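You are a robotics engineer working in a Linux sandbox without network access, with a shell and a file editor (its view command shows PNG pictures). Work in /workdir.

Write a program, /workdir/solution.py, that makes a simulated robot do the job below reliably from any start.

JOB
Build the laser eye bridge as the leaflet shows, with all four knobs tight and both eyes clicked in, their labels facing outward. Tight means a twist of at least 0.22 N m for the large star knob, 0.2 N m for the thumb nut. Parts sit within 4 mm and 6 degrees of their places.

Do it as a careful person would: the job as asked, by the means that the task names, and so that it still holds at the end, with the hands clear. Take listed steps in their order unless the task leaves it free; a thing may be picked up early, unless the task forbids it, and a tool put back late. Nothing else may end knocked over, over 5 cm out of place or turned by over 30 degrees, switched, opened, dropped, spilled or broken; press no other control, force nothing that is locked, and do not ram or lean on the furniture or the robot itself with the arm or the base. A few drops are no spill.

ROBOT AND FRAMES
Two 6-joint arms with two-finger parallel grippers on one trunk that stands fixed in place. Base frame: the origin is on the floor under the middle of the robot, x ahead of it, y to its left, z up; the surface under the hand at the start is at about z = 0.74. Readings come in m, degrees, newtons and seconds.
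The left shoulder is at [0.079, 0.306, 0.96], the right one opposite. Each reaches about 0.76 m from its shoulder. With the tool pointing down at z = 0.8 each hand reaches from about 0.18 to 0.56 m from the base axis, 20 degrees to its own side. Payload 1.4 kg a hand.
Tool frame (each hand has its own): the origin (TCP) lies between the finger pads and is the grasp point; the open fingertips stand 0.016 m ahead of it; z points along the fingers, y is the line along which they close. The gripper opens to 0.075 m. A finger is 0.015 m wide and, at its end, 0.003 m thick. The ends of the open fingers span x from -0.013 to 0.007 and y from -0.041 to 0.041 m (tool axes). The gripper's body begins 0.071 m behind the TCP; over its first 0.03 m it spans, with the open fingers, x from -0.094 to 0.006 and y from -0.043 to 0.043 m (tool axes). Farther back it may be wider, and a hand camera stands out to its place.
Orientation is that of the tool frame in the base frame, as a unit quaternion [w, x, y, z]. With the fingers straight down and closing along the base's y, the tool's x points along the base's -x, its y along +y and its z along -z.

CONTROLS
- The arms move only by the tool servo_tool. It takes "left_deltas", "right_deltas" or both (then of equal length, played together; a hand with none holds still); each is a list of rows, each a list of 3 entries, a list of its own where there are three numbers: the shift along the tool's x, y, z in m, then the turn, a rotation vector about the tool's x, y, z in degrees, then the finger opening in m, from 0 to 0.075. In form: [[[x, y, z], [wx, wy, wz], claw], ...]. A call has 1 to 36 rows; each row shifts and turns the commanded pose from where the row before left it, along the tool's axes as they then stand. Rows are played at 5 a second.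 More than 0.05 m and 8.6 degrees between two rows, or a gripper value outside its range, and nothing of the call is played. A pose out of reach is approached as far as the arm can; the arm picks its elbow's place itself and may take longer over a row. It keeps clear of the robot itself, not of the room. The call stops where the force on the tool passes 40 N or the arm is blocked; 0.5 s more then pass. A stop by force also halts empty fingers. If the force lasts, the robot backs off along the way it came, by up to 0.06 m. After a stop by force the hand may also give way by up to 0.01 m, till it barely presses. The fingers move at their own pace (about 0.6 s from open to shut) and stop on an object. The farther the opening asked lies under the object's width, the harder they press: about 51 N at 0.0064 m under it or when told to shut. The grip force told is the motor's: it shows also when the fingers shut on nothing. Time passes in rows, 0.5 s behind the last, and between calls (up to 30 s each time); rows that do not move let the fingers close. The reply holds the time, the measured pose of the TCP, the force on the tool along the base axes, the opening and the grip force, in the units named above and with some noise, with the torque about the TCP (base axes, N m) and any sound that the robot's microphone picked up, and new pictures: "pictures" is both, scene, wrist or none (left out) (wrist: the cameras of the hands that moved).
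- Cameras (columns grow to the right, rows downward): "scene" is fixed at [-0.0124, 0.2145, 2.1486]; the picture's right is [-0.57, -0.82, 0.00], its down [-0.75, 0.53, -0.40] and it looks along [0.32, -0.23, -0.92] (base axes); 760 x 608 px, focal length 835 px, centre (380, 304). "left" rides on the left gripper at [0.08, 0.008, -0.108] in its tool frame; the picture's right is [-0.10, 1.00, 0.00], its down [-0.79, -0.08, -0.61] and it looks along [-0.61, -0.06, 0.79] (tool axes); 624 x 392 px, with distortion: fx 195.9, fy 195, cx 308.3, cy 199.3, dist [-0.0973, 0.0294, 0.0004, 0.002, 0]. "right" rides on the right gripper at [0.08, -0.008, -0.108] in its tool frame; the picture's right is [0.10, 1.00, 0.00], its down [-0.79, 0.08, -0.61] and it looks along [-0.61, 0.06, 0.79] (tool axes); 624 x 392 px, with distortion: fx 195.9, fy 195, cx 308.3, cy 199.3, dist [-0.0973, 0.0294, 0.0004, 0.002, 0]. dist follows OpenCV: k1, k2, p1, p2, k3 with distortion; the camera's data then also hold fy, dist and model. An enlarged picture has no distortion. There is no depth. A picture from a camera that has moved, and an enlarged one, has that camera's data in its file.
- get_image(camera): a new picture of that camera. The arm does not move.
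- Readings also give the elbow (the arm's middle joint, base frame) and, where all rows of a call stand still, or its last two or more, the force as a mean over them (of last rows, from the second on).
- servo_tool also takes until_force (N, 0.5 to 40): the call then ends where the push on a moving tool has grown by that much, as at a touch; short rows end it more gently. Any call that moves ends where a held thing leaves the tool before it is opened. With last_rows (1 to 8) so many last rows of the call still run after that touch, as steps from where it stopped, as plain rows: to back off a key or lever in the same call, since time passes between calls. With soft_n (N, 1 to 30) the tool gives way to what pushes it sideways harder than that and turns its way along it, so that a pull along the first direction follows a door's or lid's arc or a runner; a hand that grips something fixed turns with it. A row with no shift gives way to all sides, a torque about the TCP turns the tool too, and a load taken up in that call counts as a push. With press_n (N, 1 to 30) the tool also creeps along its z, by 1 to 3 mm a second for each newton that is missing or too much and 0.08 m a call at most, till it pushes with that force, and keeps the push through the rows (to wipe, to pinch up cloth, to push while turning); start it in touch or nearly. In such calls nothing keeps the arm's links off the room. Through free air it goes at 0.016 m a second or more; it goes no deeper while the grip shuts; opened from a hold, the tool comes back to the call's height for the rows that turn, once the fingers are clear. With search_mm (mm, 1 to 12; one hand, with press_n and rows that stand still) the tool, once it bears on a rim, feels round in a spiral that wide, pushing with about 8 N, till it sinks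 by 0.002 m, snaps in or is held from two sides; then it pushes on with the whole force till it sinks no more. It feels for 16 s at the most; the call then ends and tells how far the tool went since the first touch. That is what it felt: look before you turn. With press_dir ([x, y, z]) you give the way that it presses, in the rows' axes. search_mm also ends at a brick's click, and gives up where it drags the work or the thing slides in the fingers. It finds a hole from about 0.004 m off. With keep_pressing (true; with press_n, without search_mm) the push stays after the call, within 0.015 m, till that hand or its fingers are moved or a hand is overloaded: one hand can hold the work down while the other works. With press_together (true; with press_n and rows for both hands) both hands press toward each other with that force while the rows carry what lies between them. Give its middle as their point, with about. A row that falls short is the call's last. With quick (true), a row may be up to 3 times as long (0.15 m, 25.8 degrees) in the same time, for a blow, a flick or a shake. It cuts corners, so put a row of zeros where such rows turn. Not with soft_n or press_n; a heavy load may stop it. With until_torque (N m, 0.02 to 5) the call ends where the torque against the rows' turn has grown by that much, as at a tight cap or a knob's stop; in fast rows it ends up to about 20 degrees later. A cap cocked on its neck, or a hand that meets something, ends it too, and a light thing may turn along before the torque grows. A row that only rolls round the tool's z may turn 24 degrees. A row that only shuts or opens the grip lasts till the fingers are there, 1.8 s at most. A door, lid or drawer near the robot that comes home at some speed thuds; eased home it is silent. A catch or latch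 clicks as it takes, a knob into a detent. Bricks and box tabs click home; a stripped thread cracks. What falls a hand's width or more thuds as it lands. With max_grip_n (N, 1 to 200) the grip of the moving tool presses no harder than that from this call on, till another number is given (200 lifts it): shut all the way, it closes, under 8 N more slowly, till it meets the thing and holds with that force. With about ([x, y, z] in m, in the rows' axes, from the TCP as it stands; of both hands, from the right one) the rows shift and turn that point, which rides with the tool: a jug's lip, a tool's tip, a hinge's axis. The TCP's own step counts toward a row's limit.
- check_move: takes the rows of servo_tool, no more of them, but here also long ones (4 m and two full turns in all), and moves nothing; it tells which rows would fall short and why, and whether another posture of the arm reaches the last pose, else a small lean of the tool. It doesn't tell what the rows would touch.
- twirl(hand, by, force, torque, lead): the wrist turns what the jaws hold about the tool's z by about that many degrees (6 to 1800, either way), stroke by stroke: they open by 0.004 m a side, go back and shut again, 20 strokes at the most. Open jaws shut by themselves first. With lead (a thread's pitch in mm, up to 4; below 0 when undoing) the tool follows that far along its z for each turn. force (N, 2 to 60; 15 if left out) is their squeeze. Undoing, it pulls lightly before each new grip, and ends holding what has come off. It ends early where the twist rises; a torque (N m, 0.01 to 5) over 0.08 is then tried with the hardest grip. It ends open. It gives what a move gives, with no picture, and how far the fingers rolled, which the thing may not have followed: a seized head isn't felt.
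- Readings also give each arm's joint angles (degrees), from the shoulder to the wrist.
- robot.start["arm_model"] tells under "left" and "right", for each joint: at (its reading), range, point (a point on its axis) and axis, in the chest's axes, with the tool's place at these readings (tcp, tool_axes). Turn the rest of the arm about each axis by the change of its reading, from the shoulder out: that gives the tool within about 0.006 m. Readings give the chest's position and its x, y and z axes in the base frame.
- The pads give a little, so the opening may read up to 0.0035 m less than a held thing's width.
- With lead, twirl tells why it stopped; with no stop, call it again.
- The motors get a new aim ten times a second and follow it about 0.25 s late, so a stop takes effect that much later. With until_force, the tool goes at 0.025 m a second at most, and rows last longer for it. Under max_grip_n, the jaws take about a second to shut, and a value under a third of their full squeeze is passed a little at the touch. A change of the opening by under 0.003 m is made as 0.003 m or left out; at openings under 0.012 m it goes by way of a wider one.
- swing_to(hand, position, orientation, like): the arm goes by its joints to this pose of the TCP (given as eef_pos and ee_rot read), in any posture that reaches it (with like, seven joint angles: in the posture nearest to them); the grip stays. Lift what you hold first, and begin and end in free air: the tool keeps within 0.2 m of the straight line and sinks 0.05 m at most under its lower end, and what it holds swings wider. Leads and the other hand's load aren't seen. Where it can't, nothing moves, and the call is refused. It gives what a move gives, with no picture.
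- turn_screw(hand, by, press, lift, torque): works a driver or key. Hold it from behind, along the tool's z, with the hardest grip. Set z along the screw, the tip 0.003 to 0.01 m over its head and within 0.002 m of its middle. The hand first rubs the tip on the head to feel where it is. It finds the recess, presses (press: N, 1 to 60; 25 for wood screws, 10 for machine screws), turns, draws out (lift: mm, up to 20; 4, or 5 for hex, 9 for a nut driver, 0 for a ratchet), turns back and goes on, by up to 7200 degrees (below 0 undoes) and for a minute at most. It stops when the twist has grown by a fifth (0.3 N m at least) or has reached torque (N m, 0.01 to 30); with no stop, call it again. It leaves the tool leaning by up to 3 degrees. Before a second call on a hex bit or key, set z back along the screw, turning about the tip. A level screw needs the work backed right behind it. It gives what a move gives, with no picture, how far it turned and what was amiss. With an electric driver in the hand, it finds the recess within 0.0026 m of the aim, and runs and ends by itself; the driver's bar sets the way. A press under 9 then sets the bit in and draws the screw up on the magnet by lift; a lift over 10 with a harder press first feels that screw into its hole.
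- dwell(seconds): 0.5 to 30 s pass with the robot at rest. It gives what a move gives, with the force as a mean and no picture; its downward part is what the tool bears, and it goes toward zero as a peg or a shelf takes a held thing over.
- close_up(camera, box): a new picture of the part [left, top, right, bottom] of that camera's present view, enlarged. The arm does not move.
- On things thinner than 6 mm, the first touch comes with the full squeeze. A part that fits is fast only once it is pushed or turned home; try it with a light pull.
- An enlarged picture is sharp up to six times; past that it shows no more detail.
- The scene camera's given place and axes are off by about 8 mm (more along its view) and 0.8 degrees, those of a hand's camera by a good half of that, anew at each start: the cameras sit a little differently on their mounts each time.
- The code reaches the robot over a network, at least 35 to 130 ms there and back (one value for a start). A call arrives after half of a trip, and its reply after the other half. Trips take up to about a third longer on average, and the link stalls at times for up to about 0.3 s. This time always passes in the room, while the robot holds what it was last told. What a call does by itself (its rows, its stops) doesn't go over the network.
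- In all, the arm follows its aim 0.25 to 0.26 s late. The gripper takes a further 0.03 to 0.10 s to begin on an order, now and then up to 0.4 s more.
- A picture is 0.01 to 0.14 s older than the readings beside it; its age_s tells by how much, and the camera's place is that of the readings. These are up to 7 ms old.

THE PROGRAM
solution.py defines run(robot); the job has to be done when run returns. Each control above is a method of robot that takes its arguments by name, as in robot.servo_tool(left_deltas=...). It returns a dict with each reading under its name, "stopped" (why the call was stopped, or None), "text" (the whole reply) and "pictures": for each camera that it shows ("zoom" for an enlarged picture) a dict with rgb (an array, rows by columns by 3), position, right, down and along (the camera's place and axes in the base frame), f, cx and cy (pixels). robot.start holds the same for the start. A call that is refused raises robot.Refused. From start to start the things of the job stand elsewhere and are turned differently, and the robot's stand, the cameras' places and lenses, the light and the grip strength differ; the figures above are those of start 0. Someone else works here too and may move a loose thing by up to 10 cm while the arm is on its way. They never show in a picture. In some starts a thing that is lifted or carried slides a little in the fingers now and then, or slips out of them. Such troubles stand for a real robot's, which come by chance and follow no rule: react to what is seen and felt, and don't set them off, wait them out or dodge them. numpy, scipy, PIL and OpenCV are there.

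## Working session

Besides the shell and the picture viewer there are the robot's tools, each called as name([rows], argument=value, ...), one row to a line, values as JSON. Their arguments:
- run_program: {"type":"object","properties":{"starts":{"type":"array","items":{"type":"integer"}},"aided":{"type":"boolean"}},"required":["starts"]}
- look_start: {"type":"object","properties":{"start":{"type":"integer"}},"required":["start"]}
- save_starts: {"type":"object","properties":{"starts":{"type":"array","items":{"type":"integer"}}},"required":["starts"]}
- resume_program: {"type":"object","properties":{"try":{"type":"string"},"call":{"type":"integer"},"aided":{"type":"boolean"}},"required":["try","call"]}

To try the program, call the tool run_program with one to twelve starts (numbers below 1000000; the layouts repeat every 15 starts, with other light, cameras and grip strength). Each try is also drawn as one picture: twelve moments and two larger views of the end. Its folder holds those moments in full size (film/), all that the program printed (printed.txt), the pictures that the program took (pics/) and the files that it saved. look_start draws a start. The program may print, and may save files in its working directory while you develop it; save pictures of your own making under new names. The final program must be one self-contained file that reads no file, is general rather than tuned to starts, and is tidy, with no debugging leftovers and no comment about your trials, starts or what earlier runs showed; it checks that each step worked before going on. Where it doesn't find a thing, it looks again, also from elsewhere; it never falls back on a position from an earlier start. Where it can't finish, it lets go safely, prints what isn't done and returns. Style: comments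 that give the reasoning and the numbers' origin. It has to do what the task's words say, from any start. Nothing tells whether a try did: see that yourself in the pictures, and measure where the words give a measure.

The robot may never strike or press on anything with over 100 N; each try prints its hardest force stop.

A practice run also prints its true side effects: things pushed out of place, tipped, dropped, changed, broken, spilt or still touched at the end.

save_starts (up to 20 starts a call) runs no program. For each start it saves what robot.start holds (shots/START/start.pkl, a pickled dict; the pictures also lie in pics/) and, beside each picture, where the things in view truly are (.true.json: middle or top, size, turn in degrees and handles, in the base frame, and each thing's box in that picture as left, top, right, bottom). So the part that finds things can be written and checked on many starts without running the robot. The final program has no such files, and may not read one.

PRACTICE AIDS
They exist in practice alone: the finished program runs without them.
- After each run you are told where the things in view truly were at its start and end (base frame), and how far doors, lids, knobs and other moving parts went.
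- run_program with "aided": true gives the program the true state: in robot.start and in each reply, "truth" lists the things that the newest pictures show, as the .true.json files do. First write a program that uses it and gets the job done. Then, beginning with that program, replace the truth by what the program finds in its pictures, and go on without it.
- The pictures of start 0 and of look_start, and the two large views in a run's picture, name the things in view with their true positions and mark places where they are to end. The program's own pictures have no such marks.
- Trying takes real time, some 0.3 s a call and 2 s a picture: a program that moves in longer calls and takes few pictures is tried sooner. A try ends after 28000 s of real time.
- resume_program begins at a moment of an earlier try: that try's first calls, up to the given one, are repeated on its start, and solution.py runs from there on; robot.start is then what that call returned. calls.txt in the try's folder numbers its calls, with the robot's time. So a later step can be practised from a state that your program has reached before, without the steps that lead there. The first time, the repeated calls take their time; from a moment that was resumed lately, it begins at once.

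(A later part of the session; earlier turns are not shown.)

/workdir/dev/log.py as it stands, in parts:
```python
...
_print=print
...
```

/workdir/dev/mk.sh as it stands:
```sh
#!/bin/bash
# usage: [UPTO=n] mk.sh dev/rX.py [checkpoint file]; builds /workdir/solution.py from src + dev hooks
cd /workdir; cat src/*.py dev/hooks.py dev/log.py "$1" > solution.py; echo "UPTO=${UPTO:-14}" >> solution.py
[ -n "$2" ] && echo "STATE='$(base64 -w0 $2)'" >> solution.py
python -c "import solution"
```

run_program(starts=[53])

```text
start 53: the program ran to its end; ended at 12 s after 6 calls; force stops 0; side effects: none; picture: runs/040_start53/film.png
truly, at the start (base frame, m): cross bar middle [0.345, 0.086, 0.754], turned -84.0 degrees; bridge post middle [0.63, 0.42, 0.823], turned -90.0 degrees; height spacer middle [0.564, 0.223, 0.749], turned 147.0 degrees; sensor hanger middle [0.489, -0.425, 0.769], turned -51.0 degrees; bridge post middle [0.63, 0.36, 0.823], turned -90.0 degrees; height spacer middle [0.679, 0.275, 0.749], turned 72.0 degrees; sensor hanger middle [0.455, -0.103, 0.769], turned -22.0 degrees; reflector strip middle [0.443, -0.286, 0.748], turned 69.0 degrees; large star knob middle [0.426, 0.11, 0.753], turned -17.0 degrees; thumb nut middle [0.525, 0.43, 0.753], turned -111.0 degrees; laser eye middle [0.762, -0.323, 0.748], turned -75.0 degrees; large star knob middle [0.579, 0.173, 0.753], turned 83.0 degrees; thumb nut middle [0.741, 0.272, 0.753], turned 42.0 degrees; laser eye middle [0.556, -0.092, 0.748], turned -113.0 degrees
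truly, at the end (base frame, m): cross bar middle [0.345, 0.086, 0.754], turned -84.0 degrees; bridge post middle [0.63, 0.42, 0.823], turned -90.0 degrees; height spacer middle [0.564, 0.223, 0.749], turned 147.0 degrees; sensor hanger middle [0.489, -0.425, 0.769], turned -51.0 degrees; bridge post middle [0.63, 0.36, 0.823], turned -90.0 degrees; height spacer middle [0.679, 0.275, 0.749], turned 72.0 degrees; sensor hanger middle [0.455, -0.103, 0.769], turned -22.0 degrees; reflector strip middle [0.443, -0.286, 0.748], turned 69.0 degrees; large star knob middle [0.426, 0.11, 0.753], turned -17.0 degrees; thumb nut middle [0.525, 0.43, 0.753], turned -111.0 degrees; laser eye middle [0.762, -0.323, 0.748], turned -75.0 degrees; large star knob middle [0.579, 0.173, 0.753], turned 83.0 degrees; thumb nut middle [0.741, 0.272, 0.753], turned 42.0 degrees; laser eye middle [0.556, -0.092, 0.748], turned -113.0 degrees
_pos', 'left_ee_rot', 'left_contact_force', 'left_moment', 'left_width', 'left_finger_force', 'left_joint angles', 'left_elbow', 'right_eef_pos', 'right_ee_rot', 'right_contact_force', 'right_moment', 'right_width', 'right_finger_force', 'right_joint angles', 'right_elbow', "left joints allow a turn about the tool's z of", 'chest position', 'chest axes', 'pictures'] time_s: 10.8
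left_eef_pos: [0.2339, 0.3342, 1.5425]
left_ee_rot: [0.734, 0.306, 0.376, 0.475]
left_contact_force: [0.6, -0.4, 0.4]
left_moment: [-0.07, 0.06, 0.09]
left_width: 0.0749
left_finger_force: 0.1
left_joint angles: [-21.6, -31.7, 0.0, 64.4, 22.0, 66.6, -56.4]
left_elbow: [-0.05, 0.2561, 1.185]
right_eef_pos: [0.2413, -0.5322, 0.9889]
right_ee_rot: [0.079, 0.382, 0.92, -0.038]
right_contact_force: [2.1, -1.5, 0.9]
right_moment: [-0.06, 0.01, -0.01]
right_width: 0.0749
right_finger_force: 0.0
right_joint angles: [-51.4, 5.2, 0.0, 96.2, 68.6, 89.4, -6.3]
right_elbow: [0.0878, -0.334, 1.2229]
left joints allow a turn about the tool's z of: [60.0, -20.0]
chest position: [-0.0, -0.0, 0.96]
chest axes: [[1.0, 0.0, 0.0], [0.0, 1.0, 0.0], [0.0, 0.0, 1.0]]
every row is in reach
1 None ['stopped', 'text', 'time_s', 'left_eef_pos', 'left_ee_rot', 'left_contact_force', 'left_mean force', 'left_moment', 'left_width', 'left_finger_force', 'left_joint angles', 'left_elbow', 'right_eef_pos', 'right_ee_rot', 'right_contact_force', 'right_mean force', 'right_moment', 'right_width', 'right_finger_force', 'right_joint angles', 'right_elbow', "left joints allow a turn about the tool's z of", 'chest position', 'chest axes', 'pictures'] time_s: 11.8
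left_eef_pos: [0.2342, 0.3339, 1.5422]
left_ee_rot: [0.736, 0.308, 0.376, 0.472]
left_contact_force: [0.5, -1.3, 2.6]
left_mean force: [0.47, -1.81, 2.29]
left_moment: [-0.04, 0.06, 0.09]
left_width: 0.0749
left_finger_force: 0.0
left_joint angles: [-23.3, -31.7, 0.0, 64.5, 21.6, 64.9, -55.1]
left_elbow: [-0.0489, 0.253, 1.185]
right_eef_pos: [0.2413, -0.5322, 0.9889]
right_ee_rot: [0.079, 0.382, 0.92, -0.038]
right_contact_force: [1.7, -1.4, 1.1]
right_mean force: [1.79, -1.49, 0.6]
right_moment: [-0.03, 0.0, 0.0]
right_width: 0.0749
right_finger_force: 0.1
right_joint angles: [-51.4, 5.2, 0.0, 96.2, 68.6, 89.4, -6.3]
right_elbow: [0.0878, -0.334, 1.2229]
left joints allow a turn about the tool's z of: [60.0, -20.0]
chest position: [-0.0, -0.0, 0.96]
chest axes: [[1.0, 0.0, 0.0], [0.0, 1.0, 0.0], [0.0, 0.0, 1.0]]
None [ 23.16 -31.73  64.5   21.58  25.05  55.14]
```

```bash
cd /workdir && grep -n "quick\|pace=\|\.go(.*pace\|rows_to\|\.route(" src/*.py; cat src/57_calibrate.py; cat > dev/r5.py <<'EOF'
def run(robot):
    _print(robot.start['stopped'],robot.start['text'][:330],'...',robot.start['text'][-420:])
EOF
dev/mk.sh dev/r5.py
```

```text
src/40_arm.py:184:    def rows_to(self, start, end, opening, quick):
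src/40_arm.py:186:        limit = 3 if quick else 1
src/40_arm.py:207:            rows += self.rows_to(self.sent, command, self.opening, options.get("quick"))
src/40_arm.py:238:    def paced(self, corners, pace=1.):
src/40_arm.py:251:    def straight(self, T, pace=0.3):
src/40_arm.py:262:    def line(self, T, pace=0.3, **options):
src/50_bench.py:167:            return self.route(arm, goal, width, berth / 2)
src/50_bench.py:170:    def go(self, arm, goal, opening=None, pace=1.):
src/50_bench.py:177:        stopped = arm.follow(arm.paced(self.route(arm, goal, arm.width), pace))
# ----------------------------------------------------------------------------------------------
# Calibration, on the hands' own fingers and on the base
# ----------------------------------------------------------------------------------------------

Sighting = namedtuple("Sighting", "arm links seen weights")     # `seen`: a pose in the camera's frame


def weights_of(covariance, floor):
    return np.linalg.inv(np.linalg.cholesky(covariance + np.diag(floor ** 2)))


class Calibrator:
    def __init__(self, bench):
        self.bench, self.base = bench, bench.all_of(BASE)[0]
        self.first_guess, self.fingers, self.sightings = self.base.T, [], []

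    def run(self):
        bench = self.bench
        for arm in bench.arms:
            for opening in (0.025, OPEN):
                arm.grip(opening)
                self.see_fingers(arm)
            self.solve()
            pending = []
            for links in self.stops(arm):
                bench.go(arm, links)
                points = place(self.base.T, BASE.balls[::20])
                pending.append((arm.links, bench.look(arm, points, 0.015 if self.count(arm) else 0.05)))
                while pending and self.see_base(arm, *pending[-1]):
                    pending.pop()
                if self.count(arm) >= 11:
                    break
            if self.count(arm) < 5:
                raise GiveUp("the %s hand cannot make out the base" % arm.name)
            bench.park(arm)
        self.register_scene()

    def count(self, arm):
        return sum(sighting.arm is arm for sighting in self.sightings)

    def see_fingers(self, arm):
        tool = arm.tool
        view = self.bench.look(arm, place(tool, rectangle(0.03, arm.width, -0.005)), 0.025)
        view.T, view.mask[:] = arm.true.mount, 0
        shape = Shape()
        for side, finger in FINGERS.items():
            shape.add(finger, shift(y=side * arm.width / 2))
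        guesses = [frame(p=far * view.T[:3, 2]) for far in np.arange(-12, 13, 3) * MM]
        found = locate(shape, guesses, [view], 0.016, spread(8, 0.5), level=False)
        if found.quality > FOUND:
            self.fingers.append(Sighting(arm, None, inverse(view.T) @ found.T,
                                         weights_of(found.covariance, spread(0.15, 0.15))))
            self.solve()

    def stops(self, arm):
        """Postures, as unlike each other as can be, from which the hand sees the base: a tour of nine
        with the elbow well bent, two with the arm stretched, and some to spare."""
        (links, tools), base = self.bench.postures(arm), self.base.T
        good = length((tools - base)[:, :2, 3]) < 0.35
        good[good] = self.bench.obstacles(arm=arm).gap(*arm.balls(links[good], OPEN)) > 0.028
        links, shown = links[good], arm.sees(tools[good], place(base, BASE.balls[::20]), OPEN).mean(1)

        def assorted(links, count):
            chosen = [links[length(links - links.mean(0)).argmin()]]
            while len(chosen) < count:
                chosen.append(links[length((links[:, None] - chosen) * [1, 1, 1, 1, 1, 0.5]).min(1).argmax()])
            return chosen

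        bent = assorted(links[(shown > 0.8) & (links[:, 2] > 55 * DEG)], 14)
        stretched = links[np.argsort((links[:, 2] > 37 * DEG) - shown)[:12]]
        tour, rest = bent[:1], bent[1:9]
        while rest:
            tour.append(rest.pop(np.argmin(length(np.array(rest) - tour[-1]))))
        return tour + assorted(stretched, 3)[1:] + bent[9:]

    def see_base(self, arm, links, view):
        view.T = arm.true.tool(links) @ arm.true.mount
        middle, sigma = self.base.T[:3, 3], spread(30, 5)
        found = steady_fit(BASE.shape, self.base.T, [view], sigma)
        if found.quality < 0.85:
            sight = unit(middle - view.T[:3, 3])
            guesses = [frame(p=far * sight) @ about(middle, turn(2, heading)) @ self.base.T
                       for far in (-0.02, -0.01, 0, 0.01, 0.02) for heading in np.arange(-6, 7, 1.5) * DEG]
            found = max([found] + [steady_fit(BASE.shape, T, [view], sigma)
                                   for T in seek(BASE.shape, guesses, view, 0.06, level=False, step=3)[:5]],
                        key=lambda each: each.quality)
        if found.quality > 0.72:
            floor = spread(0.25, 0.08) if links[2] > 50 * DEG else spread(1, 0.15)     # the model's own error
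            self.sightings.append(Sighting(arm, links, inverse(view.T) @ found.T, weights_of(found.covariance, floor)))
            self.solve()
        return found.quality > 0.72

    def solve(self):
        """The errors of both arms, and the place of the base, that best explain all that was seen."""
        arms, size = self.bench.arms, 6 * len(ERRORS)

        def base_pose(x):
            return (shift(*self.first_guess[:2, 3] + 0.015 * x[-3:-1], TABLE)
                    @ turn(2, np.arctan2(*self.first_guess[1::-1, 0]) + 1.5 * DEG * x[-1]))

        def misfits(x):
            rows, base = [x], base_pose(x)
            for arm, part in zip(arms, (x[:size], x[size:2 * size])):
                true = Calibration(arm.shoulder, arm.camera, part)
                rows += [each.weights @ difference(np.eye(4), true.mount @ each.seen)
                         for each in self.fingers if each.arm is arm]
                own = [each for each in self.sightings if each.arm is arm]
                if own:
                    cameras = true.tool(np.array([each.links for each in own])) @ true.mount
                    rows += [each.weights @ difference(base, T @ each.seen) for each, T in zip(own, cameras)]
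            return np.concatenate(rows)

        start = np.r_[arms[0].true.x, arms[1].true.x, 0, 0, 0]
        x = least_squares(misfits, start, loss="soft_l1", f_scale=2, ftol=1e-4).x
        arms[0].calibrate(x[:size])
        arms[1].calibrate(x[size:2 * size])
        self.base.T = base_pose(x)
        return misfits(x)

    def register_scene(self):
        scene = self.bench.scene
        view = self.bench.look(scene, place(self.base.T, BASE.corners), 0.05)
        starts = seek(BASE.shape, about(self.base.T[:3, 3], turn(2, np.arange(-2, 3) * DEG)) @ self.base.T, view, 0.05)
        fits = [fit(BASE.shape, self.base.T, [view], spread([12, 12, 15], 0.8), reach, axes=view.T, start=T)
                for T in starts[:2] for reach in (SHORT_REACH, LONG_REACH)]
        found = max(fits, key=lambda each: each.quality, default=None)
        if found and found.quality > FOUND:
            scene.camera_pose = self.base.T @ inverse(found.T) @ view.T
```

resume_program(try="039_start53", call=483)

```text
start 53: the program ran to its end; ended at 862 s after 0 calls; force stops 0; side effects: none; picture: runs/041_start53/film.png
truly, at the start (base frame, m): cross bar middle [0.345, 0.086, 0.754], turned -84.0 degrees; bridge post middle [0.63, 0.42, 0.823], turned -90.0 degrees; height spacer middle [0.564, 0.223, 0.749], turned 147.0 degrees; sensor hanger middle [0.489, -0.425, 0.769], turned -51.0 degrees; bridge post middle [0.63, 0.36, 0.823], turned -90.0 degrees; height spacer middle [0.679, 0.275, 0.749], turned 72.0 degrees; sensor hanger middle [0.455, -0.103, 0.769], turned -22.0 degrees; reflector strip middle [0.443, -0.286, 0.748], turned 69.0 degrees; large star knob middle [0.426, 0.11, 0.753], turned -17.0 degrees; thumb nut middle [0.525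, 0.43, 0.753], turned -111.0 degrees; laser eye middle [0.762, -0.323, 0.748], turned -75.0 degrees; large star knob middle [0.579, 0.173, 0.753], turned 83.0 degrees; thumb nut middle [0.741, 0.272, 0.753], turned 42.0 degrees; laser eye middle [0.556, -0.092, 0.748], turned -113.0 degrees
truly, at the end (base frame, m): cross bar middle [0.506, 0.099, 0.893], turned -90.0 degrees; bridge post middle [0.505, 0.225, 0.827], turned -90.0 degrees; height spacer middle [0.506, 0.226, 0.87], turned 156.0 degrees; sensor hanger middle [0.489, -0.425, 0.769], turned -51.0 degrees; bridge post middle [0.505, -0.025, 0.827], turned 178.0 degrees; height spacer middle [0.505, -0.024, 0.87], turned 40.0 degrees; sensor hanger middle [0.455, -0.103, 0.769], turned -22.0 degrees; reflector strip middle [0.483, 0.1, 0.756], turned 90.0 degrees; large star knob middle [0.505, -0.025, 0.908], turned -7.0 degrees; thumb nut middle [0.525, 0.43, 0.753], turned -111.0 degrees; laser eye middle [0.762, -0.323, 0.748], turned -75.0 degrees; large star knob middle [0.579, 0.173, 0.753], turned 83.0 degrees; thumb nut middle [0.741, 0.272, 0.753], turned 42.0 degrees; laser eye middle [0.556, -0.092, 0.748], turned -113.0 degrees
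None time_s: 862.0
left_eef_pos: [0.2145, 0.3883, 1.3986]
left_ee_rot: [0.66, 0.131, 0.616, 0.41]
left_contact_force: [1.4, 1.2, -4.7]
left_moment: [-0.09, -0.02, -0.07]
left_width: 0.0182
left_finger_force: 0.1
left_joint angles: [-19.1, -44.6, 0.0, 81.5, 41.2, 90.7, -43.9]
left_elbow: [-0.096, 0.246, 1.148]
left hand out of reach,  ... ]
right_ee_rot: [0.087, 0.383, 0.919, -0.035]
right_contact_force: [0.1, -0.1, -1.0]
right_moment: [-0.02, 0.03, -0.03]
right_width: 0.0469
right_finger_force: 0.0
right_joint angles: [-51.9, 4.4, 0.0, 96.2, 68.9, 88.7, -6.6]
right_elbow: [0.085, -0.3322, 1.223]
left joints allow a turn about the tool's z of: [0.0, 0.0]
chest position: [-0.0, -0.0, 0.96]
chest axes: [[1.0, 0.0, 0.0], [0.0, 1.0, 0.0], [0.0, 0.0, 1.0]]
```

```bash
cd /workdir && wc -l src/*.py && cat src/40_arm.py
```

```text
   185 src/10_geometry.py
   343 src/20_vision.py
   335 src/30_things.py
   308 src/40_arm.py
    53 src/45_blobs.py
   187 src/50_bench.py
   181 src/55_survey.py
   130 src/57_calibrate.py
   237 src/60_plan.py
   208 src/70_hand.py
   201 src/75_join.py
   154 src/80_screw.py
   175 src/90_job.py
  2697 total
# ----------------------------------------------------------------------------------------------
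# An arm: its calibration, its camera, and motion that allows for soft, sticky joints
# ----------------------------------------------------------------------------------------------

OPEN = 0.075
# From pushing on the table and from the lag of the readings behind the command.
STIFFNESS = np.array([80., 80., 80., 10., 10., 10.])                    # N m a radian
FRICTION = np.array([0.22, 0.7, 0.45, 0.35, 0.4, 0.3]) * DEG            # how far a command leads a moving joint
SCATTER = np.array([0.08, 0.12, 0.2, 0.15, 0.12, 0.12]) * DEG           # how far off a nudged joint stops
MOST_SAG = np.array([1, 2, 2, 2.5, 2.5, 1.5]) * DEG                     # a greater lag means that the hand is held up
TEAMS = np.array(list(itertools.product((0, 1), repeat=6)))[1:]         # all choices of joints
# The unknowns of a calibration: name, usual values, and how much they may differ from these.
ERRORS = (("zero", np.zeros(6), np.array([1, 1, 1, 3, 3, 2]) * DEG),
          ("root", np.zeros(6), spread([10, 10, 5], 0.7)),
          ("mount", np.zeros(6), spread(6, 0.4)),
          ("play", np.array([0.15, 0.04, 0.01, 0.01, 0.04, 0.04]) * DEG, np.array([3, 2, 1, 1, 2, 2]) * DEG / 100),
          ("droop", np.array([0, 0.15, 0, 0.2, 0.25, 0]) * DEG, np.array([0.001, 2, 2, 2, 1.5, 0.001]) * DEG / 10))


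class Calibration:
    """Where an arm and its camera truly are, given its readings.

    Besides an offset of each joint, the whole arm seems shifted and tilted at its root. Seen against
    the base, that error fades as the arm stretches, as if no joint gave more than 8 degrees to it.
    """

    def __init__(self, shoulder, camera, x):
        self.x, self.shoulder = x, frame(p=shoulder)
        self.zero, self.root, mount, self.play, self.droop = (usual + part * size for (_, usual, size), part
                                                              in zip(ERRORS, x.reshape(-1, 6)))
        self.mount = camera @ pose_of(mount)

    def angles(self, links):
        q = links + self.zero
        q = q + self.droop * gravity_load(q)
        tip, J = levers(q)
        error = np.concatenate([self.root[:3] + np.cross(self.root[3:], tip), self.root[3:] + 0 * tip], -1)
        more = np.linalg.solve(J @ np.swapaxes(J, -1, -2) + 2e-4 * np.eye(6), J @ error[..., None])[..., 0]
        return q + more / np.maximum(np.abs(more).max(-1, keepdims=True) / (8 * DEG), 1)

    def tool(self, links):
        return self.shoulder @ chain(self.angles(links))[3]

    def links(self, T, rounds=4):
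        """The inverse of `tool`. Each round leaves about a tenth of the error."""
        angles = joints_for(inverse(self.shoulder) @ T)
        links, reached = angles - self.zero, angles[..., 2] > ELBOW_STRAIGHT + DEG
        for _ in range(rounds):
            links[reached] += angles[reached] - self.angles(links[reached])
        return links


class Arm:
    """`links` are the joint readings less the gears' play; all paths are given in these."""

    def __init__(self, robot, name):
        self.robot, self.name, self.side = robot, name, 1 if name == "left" else -1
        model = robot.start["arm_model"][name]
        self.shoulder = np.array([*model["point"][0][:2], robot.start["chest position"][2] + model["point"][1][2]])
        self.q = self.from_degrees(model["at"])
        self.camera = inverse(self.read_pose(self.q)) @ given_pose(robot.start["pictures"][name])
        self.calibrate(np.zeros(6 * len(ERRORS)))
        self.centres, self.radii, self.opens = hand_balls(self.side)
        self.slack = np.zeros(6)            # where each gear stands in its play, -1 to 1
        self.sag = np.zeros(6)              # the lead that each joint needs beyond friction and known load
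        self.sent, self.aim = self.q.copy(), self.q.copy()       # the command, and the links it is to give
        self.band = FRICTION + self.true.play
        self.width = robot.start[name + "_width"]
        self.opening = min(self.width, OPEN)
        self.reply, self.lens = robot.start, View(robot.start["pictures"][name], name, np.eye(4))
        self.held, self.in_hand, self.heard = None, None, ""
        self.home = self.true.links(shift(0.24, 0.53 * self.side, 0.99) @ pointing(45 * DEG * self.side, 10 * DEG))

    def calibrate(self, x):
        self.true = Calibration(self.shoulder, self.camera, x)

    def from_degrees(self, readings):
        """The seven readings (one of them a dummy) as the angles of `chain`; the left arm is mirrored."""
        signs = np.array([-self.side, 1, 1, 1, -self.side, -self.side])
        return (np.array(readings, float)[[0, 1, 3, 4, 5, 6]] - [0, 0, 0, 0, 90, 0]) * signs * DEG

    def read_pose(self, q):
        return frame(p=self.shoulder) @ chain(q)[3]

    @property
    def links(self):
        return self.q - self.true.play * self.slack

    @property
    def tool(self):
        return self.true.tool(self.links)

    @property
    def camera_pose(self):
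        return self.tool @ self.true.mount

    @property
    def twist(self):
        """The torque that resists a clockwise turn about the upright."""
        return self.reply[self.name + "_moment"][2]

    @property
    def load(self):
        """Points on the held thing, in the tool frame."""
        return place(self.in_hand, self.held.kind.balls) if self.held else None

    def sees(self, tools, points, width):
        """For each tool pose: which points its camera shows, well inside the picture and past the fingers."""
        local = (points - tools[:, None, :3, 3]) @ tools[:, :3, :3]
        x, y, z = np.moveaxis(place(inverse(self.true.mount), local), -1, 0)
        hidden = hand_shape(width).hides(local.reshape(-1, 3), self.true.mount[:3, 3]).reshape(x.shape)
        return (np.abs(x) < 1.3 * z) & (np.abs(y) < 0.9 * z) & ~hidden

    def balls(self, links, width, load=None):
        """Centres and radii of balls that fill hand and forearm, and the points of a load in the tool frame."""
        elbow, end, wrist, tool = chain(self.true.angles(links))
        width = np.broadcast_to(width, links.shape[:-1])
        hand = self.centres + self.opens[:, None] * width[..., None, None] * Y
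        if load is not None:
            hand = np.concatenate([hand, np.broadcast_to(load, hand.shape[:-2] + load.shape)], -2)
        hand = hand @ np.swapaxes(tool[..., :3, :3], -1, -2) + tool[..., None, :3, 3]
        motor = wrist[..., :3, 3] - 0.065 * wrist[..., :3, 0]
        arm = np.stack([motor] + [end + (elbow - end) * t for t in np.linspace(0, 1, 6)], -2)
        radii = np.r_[np.full(7, 0.042), self.radii, np.zeros(0 if load is None else len(load))]
        return self.shoulder + np.concatenate([arm, hand], -2), radii

    def all_balls(self):
        """The whole arm as it stands."""
        centres, radii = self.balls(self.links, self.width)
        upper = np.linspace(centres[6], self.shoulder - 0.06 * UP, 8)
        return np.vstack([centres, upper]), np.r_[radii, np.full(8, 0.06)]

    # -- readings ------------------------------------------------------------------------------

    def refine(self, q, pose, T, sigma):
        """Joint readings are rounded to 0.1 degrees; a pose read with them is finer."""
        J = jacobian(pose, q) / sigma[:, None]
        return q + np.linalg.solve(J.T @ J + np.eye(6) / (0.04 * DEG) ** 2, J.T @ (difference(T, pose(q)) / sigma))

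    def take(self, reply, passed=()):
        """Takes in the readings of a reply. `passed` are the readings expected on the way there."""
        self.reply, before = reply, self.q
        w, *xyz = reply[self.name + "_ee_rot"]
        T = frame(Rotation.from_quat([*xyz, w]).as_matrix(), reply[self.name + "_eef_pos"])
        self.q = self.refine(self.from_degrees(reply[self.name + "_joint angles"]), self.read_pose, T, spread(0.1, 0.05))
        self.width = reply[self.name + "_width"]
        self.heard += str(reply.get("heard") or "")
        moved = np.where(np.abs(self.q - before) > 0.04 * DEG, self.q - before, 0)
        self.slack = np.clip(self.slack + moved / np.maximum(self.true.play, 1e-4), -1, 1)
        for q in passed:
            self.slack = np.where(np.abs(self.q - q) > 0.6 * DEG, np.sign(self.q - q), self.slack)

    def view(self, picture):
        self.q = self.refine(self.q, lambda q: self.read_pose(q) @ self.camera, given_pose(picture), spread(0.1, 0.01))
        view = View(picture, self.name, self.camera_pose)
        view.paint(view.mask, hand_shape(self.width), self.tool, 0.5 * MM)
        return view

    # -- motion --------------------------------------------------------------------------------

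    def swing(self, q):
        """A move by the joints. Afterwards the commanded pose, which no reading tells, is known."""
        T = self.read_pose(q)
        x, y, z, w = Rotation.from_matrix(T[:3, :3]).as_quat()
        self.take(self.robot.swing_to(hand=self.name, position=T[:3, 3].tolist(), orientation=[w, x, y, z]), [self.q])
        self.sent, self.aim = q.copy(), self.links

    def take_stock(self):
        """In free air, a lead of the command that friction cannot explain has to be sag."""
        self.aim = self.links
        lead = self.sent - self.aim - self.bearing(self.aim)
        self.sag = np.clip(np.clip(self.sag, lead - 1.5 * self.band, lead + 1.5 * self.band), -MOST_SAG, MOST_SAG)

    def lead_for(self, links, force, point):
        """How far the command has to lead the links for a point of the tool to exert a force."""
        return jacobian(lambda q: chain(q + self.true.zero)[3] @ frame(p=point), links)[:3].T @ force / STIFFNESS

    def bearing(self, links):
        """The lead that bears the weight of what the hand holds."""
        if not self.held:
            return np.zeros(6)
        return self.lead_for(links, self.held.kind.weight * UP, place(self.in_hand, self.held.kind.middle))

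    def rows_to(self, start, end, opening, quick):
        """Rows that lead the command from one set of joint angles to another."""
        limit = 3 if quick else 1
        for count in itertools.count(1):
            poses = chain(np.linspace(start, end, count + 1))[3]
            steps = vector_of(inverse(poses[:-1]) @ poses[1:])
            if length(steps[:, :3]).max() < 0.049 * limit and length(steps[:, 3:]).max() < 8.5 * DEG * limit:
                return [[step[:3].tolist(), (step[3:] / DEG).tolist(), float(opening)] for step in steps]

    def follow(self, path, opening=None, free=True, rest=1, push=0., **options):
        """Drives the links along a path, a row for each entry, and tells why it was stopped, if it was.

        The command of a moving joint is at the front edge of its dead band, that of a resting joint
        in the middle, where the robot's own rounding of the pose does not stir it. `push` is a further
        lead. A path that is not `free` may touch things, so its lag tells nothing about the joints.
        """
        path = np.reshape(path, (-1, 6))
        openings = np.broadcast_to(self.opening if opening is None else opening, len(path))
        before, passed = self.links, np.vstack([self.aim, path[:-1]])
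        ways = np.sign(path - passed) * (np.abs(path - passed) > 0.003 * DEG)
        rows = []
        for links, way, more, self.opening in zip(path, ways, np.broadcast_to(push, path.shape), openings):
            command = links + self.band * way + self.bearing(links) + self.sag + more
            rows += self.rows_to(self.sent, command, self.opening, options.get("quick"))
            self.sent, self.aim = command, links
        rows += [[[0, 0, 0], [0, 0, 0], float(self.opening)]] * rest
        for first in range(0, len(rows), 36):
            try:
                reply = self.robot.servo_tool(**{self.name + "_deltas": rows[first:first + 36]}, **options)
            except self.robot.Refused as refusal:
                reply = {**self.robot.dwell(seconds=0.5), "stopped": str(refusal)}
            if reply["stopped"]:
                self.take(reply)
                self.sent, self.aim = self.q.copy(), self.links
                self.swing(self.q)
                return reply["stopped"]
        self.take(reply, passed + self.true.play * self.slack)
        if free:
            # In free air the tool ends within 12 mm of its aim.
            if np.abs(self.aim - self.links).max() > 8 * DEG or length((self.true.tool(self.aim) - self.tool)[:3, 3]) > 0.022:
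                self.sag = np.zeros(6)
                self.swing(self.q)
                return "it fell short of its aim"
            self.learn(ways[-1], self.links - before)

    def learn(self, way, moved):
        """Corrects the leads: where a joint has moved, the command is at the edge of its dead band."""
        lag = self.aim - self.links
        stirred = (way == 0) * np.sign(moved) * (np.abs(moved) > 0.1 * DEG)
        surprise = lag * np.abs(way) + (lag * np.abs(stirred) - self.band * stirred)
        self.sag = self.sag + surprise * np.where(np.abs(moved) > 0.04 * DEG, 0.3, 0.8)
        self.band = np.clip(self.band + 0.08 * surprise * (way + stirred), 0.4 * FRICTION, 2 * FRICTION)
        self.take_stock()

    def paced(self, corners, pace=1.):
        """A path through joint-space corners, 35 mm or 7 degrees a row, that eases in and out."""
        fine = np.vstack([np.linspace(a, b, 8, endpoint=False) for a, b in zip(corners, corners[1:])] + [corners[-1]])
        poses = chain(fine)[3]
        steps = vector_of(inverse(poses[:-1]) @ poses[1:])
        effort = np.max([length(steps[:, :3]) / 0.035, length(steps[:, 3:]) / (7 * DEG),
                         np.abs(np.diff(fine, axis=0)).max(1) / (7 * DEG)], 0) / pace
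        clock = np.r_[0, np.cumsum(effort + 1e-9)]
        count = int(np.ceil(clock[-1] + 1.5))
        speeds = np.minimum(np.minimum(0.5 * np.arange(1, count + 1), 0.12 * 3. ** np.minimum(np.arange(count), 3)[::-1]), 1)
        marks = np.cumsum(speeds) / speeds.sum() * clock[-1]
        return np.stack([np.interp(marks, clock, joint) for joint in fine.T], 1)

    def straight(self, T, pace=0.3):
        """The path on which the tool goes straight to T."""
        start = self.true.tool(self.aim)
        way = difference(T, start)
        share = np.linspace(0, 1, 2 + int(length(way[:3]) / 0.006 + length(way[3:]) / (3 * DEG)))[:, None]
        poses = frame(p=share * way[:3]) @ about(start[:3, 3], pose_of(share * np.r_[0, 0, 0, way[3:]])) @ start
        links = self.true.links(poses[1:])
        if room(links).min() < -3.5 * DEG:
            raise Mishap("a pose is out of reach")
        return self.paced(np.vstack([self.aim, links]), pace)

    def line(self, T, pace=0.3, **options):
        stopped = self.follow(self.straight(T, pace), **options)
        if stopped:
            raise Mishap("the %s hand was stopped: %s" % (self.name, stopped))

    def settle(self, goal, tolerance, point=np.eye(4), rounds=10):
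        """Nudges `point`, a frame on the tool, till it is within `tolerance` of goal.

        Every joint that moves may stop a little off, so as few as will do are used.
        """
        for _ in range(rounds):
            error = difference(goal, self.tool @ point) / tolerance
            if np.abs(error).max() < 1:
                return True
            J = jacobian(lambda links: self.true.tool(links) @ point, self.links) / tolerance[:, None]
            parts = J * TEAMS[:, None]
            across = np.swapaxes(parts, 1, 2)
            steps = np.linalg.solve(across @ parts + np.eye(6) / (3 * DEG) ** 2, across @ error[:, None])[..., 0]
            expected = (error - steps @ J.T) ** 2 + TEAMS @ (J * SCATTER).T ** 2
            self.nudge(steps[(expected ** 2).sum(1).argmin()])
        return np.abs(difference(goal, self.tool @ point) / tolerance).max() < 1

    def nudge(self, step, shares=(1,), **options):
        self.aim = self.links
        stopped = self.follow(self.aim + np.outer(shares, step), **options)
        if stopped:
            raise Mishap("the %s hand was stopped: %s" % (self.name, stopped))

    def bear_down(self, tools, force, **options):
        """Leads the tool through poses while the fingers push; tells why it was stopped, if it was."""
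        path = self.true.links(np.array(tools))
        push = [self.lead_for(links, -force * UP, PINCH) for links in path]
        return self.follow(path, free=False, rest=2, push=push, **options)

    def dip(self, point):
        """The turn of the shoulder that lowers a frame on the tool, for each metre."""
        return np.array([0, -1 / jacobian(lambda links: self.true.tool(links) @ point, self.links)[2, 1], 0, 0, 0, 0])

    def relax(self):
        """Takes the command back to where the links are, so that the hand pushes on nothing."""
        self.nudge(np.zeros(6), [0], free=False)

    def grip(self, opening, **options):
        self.opening = opening
        self.take(self.robot.servo_tool(**{self.name + "_deltas": [[[0, 0, 0], [0, 0, 0], float(opening)]] * 2}, **options))
```

```bash
cd /workdir && cat src/50_bench.py
```

```text
# ----------------------------------------------------------------------------------------------
# The bench: what stands where, looking at it, and moving through it
# ----------------------------------------------------------------------------------------------

PARTS = {BAR: 1, STRIP: 1, POST: 2, HANGER: 2, EYE: 2, STAR_KNOB: 2, THUMB_NUT: 2, SPACER: 2}
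FURNITURE = [(shift(0.5, 0, TABLE - 0.5), 2, 2, 0.5, 0, 0),           # the table
             (shift(0, 0, 0.8), 0.165, 0.47, 0.1, 0, 0)]              # the stand that carries the arms
# Until the table is surveyed, the hands stay over the height of a post and short of the leaflet's top.
UNSURVEYED = [(shift(0.6, 0, TABLE), 0.45, 1, 0.165, 0, 0), (shift(1, 0, TABLE), 0.25, 1, 0.26, 0, 0)]
BERTH = 0.02                    # kept from everything in transit; the arm cuts corners by about half of it


class Thing:
    """A thing and its pose. It is loose while it is a part that is not built in yet, and `sure`
    once no flip of that pose is in question."""

    def __init__(self, kind, T, built=False):
        self.kind, self.T, self.loose, self.sure = kind, T, kind in PARTS and not built, not kind.markings

    @property
    def middle(self):
        return place(self.T, self.kind.middle)

    def obstacles(self):
        rows = self.kind.obstacles(self.T, 0 if self.kind in PARTS or self.kind is BASE else 3 * MM)
        if self.kind is BAR and not self.loose:         # a curtain under it: a hand there could not rise
            rows.append((self.T @ shift(z=-0.07), SOCKET_X * MM, 2 * MM, 0.07, 0, 0))
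        return rows


class SceneCamera:
    name = "scene"

    def __init__(self, robot):
        self.camera_pose = given_pose(robot.start["pictures"]["scene"])
        self.lens = self.view(robot.start["pictures"]["scene"])

    def view(self, picture):
        return View(picture, self.name, self.camera_pose)


class Bench:
    def __init__(self, robot):
        self.robot, self.scene = robot, SceneCamera(robot)
        self.arms = [Arm(robot, "left"), Arm(robot, "right")]
        self.things, self.unknown = [], UNSURVEYED
        self.lost = []                  # things that a close look has not found where they were thought to be
        self.chance = np.random.default_rng(0)

    def all_of(self, kind):
        return [thing for thing in self.things if thing.kind is kind]

    def forget(self, thing):
        self.things.remove(thing)
        self.lost.append(thing)

    def around(self, point, radius, without=()):
        """Shapes and poses of the things that come within `radius` of a point."""
        return [(thing.kind.shape, thing.T) for thing in self.things
                if thing not in without and length(thing.middle - point) < radius + thing.kind.radius]

    # -- pictures ------------------------------------------------------------------------------

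    def look(self, camera, points=None, margin=0.):
        """A new picture, enlarged round the given points if there are any."""
        if points is None:
            picture = self.robot.get_image(camera=camera.name)["pictures"][camera.name]
        else:
            lens = camera.lens
            lens.T = camera.camera_pose
            pixels = np.clip(lens.project(points)[0], 0, lens.size)
            low, high = pixels.min(0), pixels.max(0)
            size = (high - low + 2 * lens.pixels(np.mean(points, 0), margin)) / lens.size
            size = np.clip(size.max(), 1 / 6, 0.98) * lens.size            # sharp up to six times
            corner = np.clip((low + high - size) / 2, 0, lens.size - size)
            box = [int(value) for value in (*corner, *(corner + size))]
            picture = self.robot.close_up(camera=camera.name, box=box)["pictures"]["zoom"]
        view = camera.view(picture)
        for arm in self.arms:
            if arm is not camera:
                centres, radii = arm.all_balls()
                view.paint_balls(view.mask, centres, radii + 0.01)
        return view

    def postures(self, arm):
        """Random postures with a fairly upright hand over the table, and their tool poses."""
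        low, high = np.array([[-85, -15, 31, 10, -45, -85], [85, 75, 130, 78, 45, 85]]) * DEG
        links = self.chance.uniform(low, high, (40000, 6))
        tools = arm.true.tool(links)
        good = (np.abs(tools[:, 2, 3] - TABLE - 0.18) < 0.14) & (tools[:, 2, 2] < -np.cos(50 * DEG))
        return links[good], tools[good]

    def vantages(self, points, normals, without=(), count=3):
        """Takes a hand to one place after another from which it sees well the points on faces with
        these normals, and yields its arm there."""
        options = []
        for arm in self.arms:
            links, tools = self.postures(arm)
            eyes = (tools @ arm.true.mount)[:, :3, 3]
            sight = eyes[:, None] - points
            worth = (np.clip((unit(sight) * normals).sum(2), 0.3, 0.65) - 0.3) / np.maximum(length(sight), 0.2)
            best = np.argsort(-worth.mean(1))[:2000]
            worth = worth[best] * arm.sees(tools[best], points, OPEN)
            order = np.argsort(-worth.mean(1))[:400]
            order = order[self.obstacles().gap(*arm.balls(links[best[order]], OPEN)) > 0.025][:80]
            for i, each in zip(best[order], worth[order]):
                for shape, T in self.around(points.mean(0), 0.15, without):
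                    each = each * ~shape.hides(place(inverse(T), points), place(inverse(T), eyes[i]))
                options.append((each.mean() - 0.02 * length(links[i] - arm.links), arm, links[i], eyes[i]))
        for _ in range(count):
            if options:
                _, arm, links, eye = max(options, key=lambda option: option[0])
                options = [option for option in options if length(option[3] - eye) > 0.07]
                self.go(arm, links, OPEN)
                yield arm

    # -- moving --------------------------------------------------------------------------------

    def obstacles(self, without=(), arm=None):
        """All but the given things; for an arm, also the other arm."""
        rows = FURNITURE + self.unknown
        for thing in self.things:
            if thing not in without and all(thing is not each.held for each in self.arms):
                rows = rows + thing.obstacles()
        for other in self.arms:
            if arm is not None and other is not arm:
                centres, radii = other.all_balls()
                rows = rows + [(frame(p=centre), 0, 0, 0, 0, radius + 0.02)
                               for centre, radius in zip(centres, radii) if radius > 0.03]
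                rows.append((other.tool @ shift(z=-0.05), 0.1, 0.07, 0.07, 0, 0))
        return Obstacles(rows)

    def route(self, arm, goal, width, berth=BERTH):
        """Joint-space corners of a free way to `goal`: direct, else over raised or random waypoints."""
        obstacles, load = self.obstacles(arm=arm), arm.load
        ends = np.array([arm.aim, goal])
        tips, gaps = arm.true.tool(ends)[:, :3, 3], obstacles.gap(*arm.balls(ends, width, load))
        checked = {}

        def free(a, b):
            key = (a.tobytes(), b.tobytes())
            if key not in checked:
                path = np.linspace(a, b, 3 + int(np.abs(b - a) @ [1, 1, 1, 0.6, 0.6, 0.3] / (2 * DEG)))
                # Near a tight end the berth may be less; it has to widen on the way out.
                away = length(arm.true.tool(path)[:, None, :3, 3] - tips)
                need = np.minimum((gaps + 0.2 * np.maximum(away - 0.02, 0)).min(1), berth) - 2 * MM
                checked[key] = all((obstacles.gap(*arm.balls(path[part::4], width, load)) >= need[part::4]).all()
                                   for part in (2, 0, 1, 3) if part < len(path))
            return checked[key]

        def raised(links):
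            moves = [(0, 0), (7, 0), (15, 0), (15, 20), (28, 0), (28, 25), (42, 15)]
            return [np.clip(links + np.array([0, -up - back, back, up, 0, 0]) * DEG,
                            np.minimum(links, JOINT_LOW), np.maximum(links, JOINT_HIGH)) for up, back in moves]

        starts, finishes = ([via for via in raised(end) if free(end, via)] for end in ends)
        pairs = sorted(itertools.product(starts, finishes), key=lambda pair: length(np.array(pair) - ends).sum())
        for a, b in pairs:
            if free(a, b):
                return [ends[0], a, b, goal]
        for _ in range(60 if pairs else 0):
            a, b = pairs[self.chance.integers(len(pairs))]
            via = np.clip((a + b) / 2 + self.chance.normal([0, -20, 10, 0, 0, 0], 20) * DEG, JOINT_LOW, JOINT_HIGH)
            if free(a, via) and free(via, b):
                return [ends[0], a, via, b, goal]
        if berth > BERTH / 3:
            return self.route(arm, goal, width, berth / 2)
        raise Mishap("there is no free way for the %s hand" % arm.name)

    def go(self, arm, goal, opening=None, pace=1.):
        """Takes an arm to the given links, after the other has made room."""
        for other in self.arms:
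            if other is not arm and goal is not arm.home:
                self.park(other)
        if not arm.held and opening is not None and opening < arm.opening:
            arm.grip(opening)
        stopped = arm.follow(arm.paced(self.route(arm, goal, arm.width), pace))
        if stopped:
            raise Mishap("the %s hand was stopped on its way: %s" % (arm.name, stopped))
        if not arm.held and opening is not None and opening > arm.opening:
            arm.grip(opening)

    def park(self, arm):
        if np.abs(arm.links - arm.home).max() > 5 * DEG:
            self.go(arm, arm.home)
```

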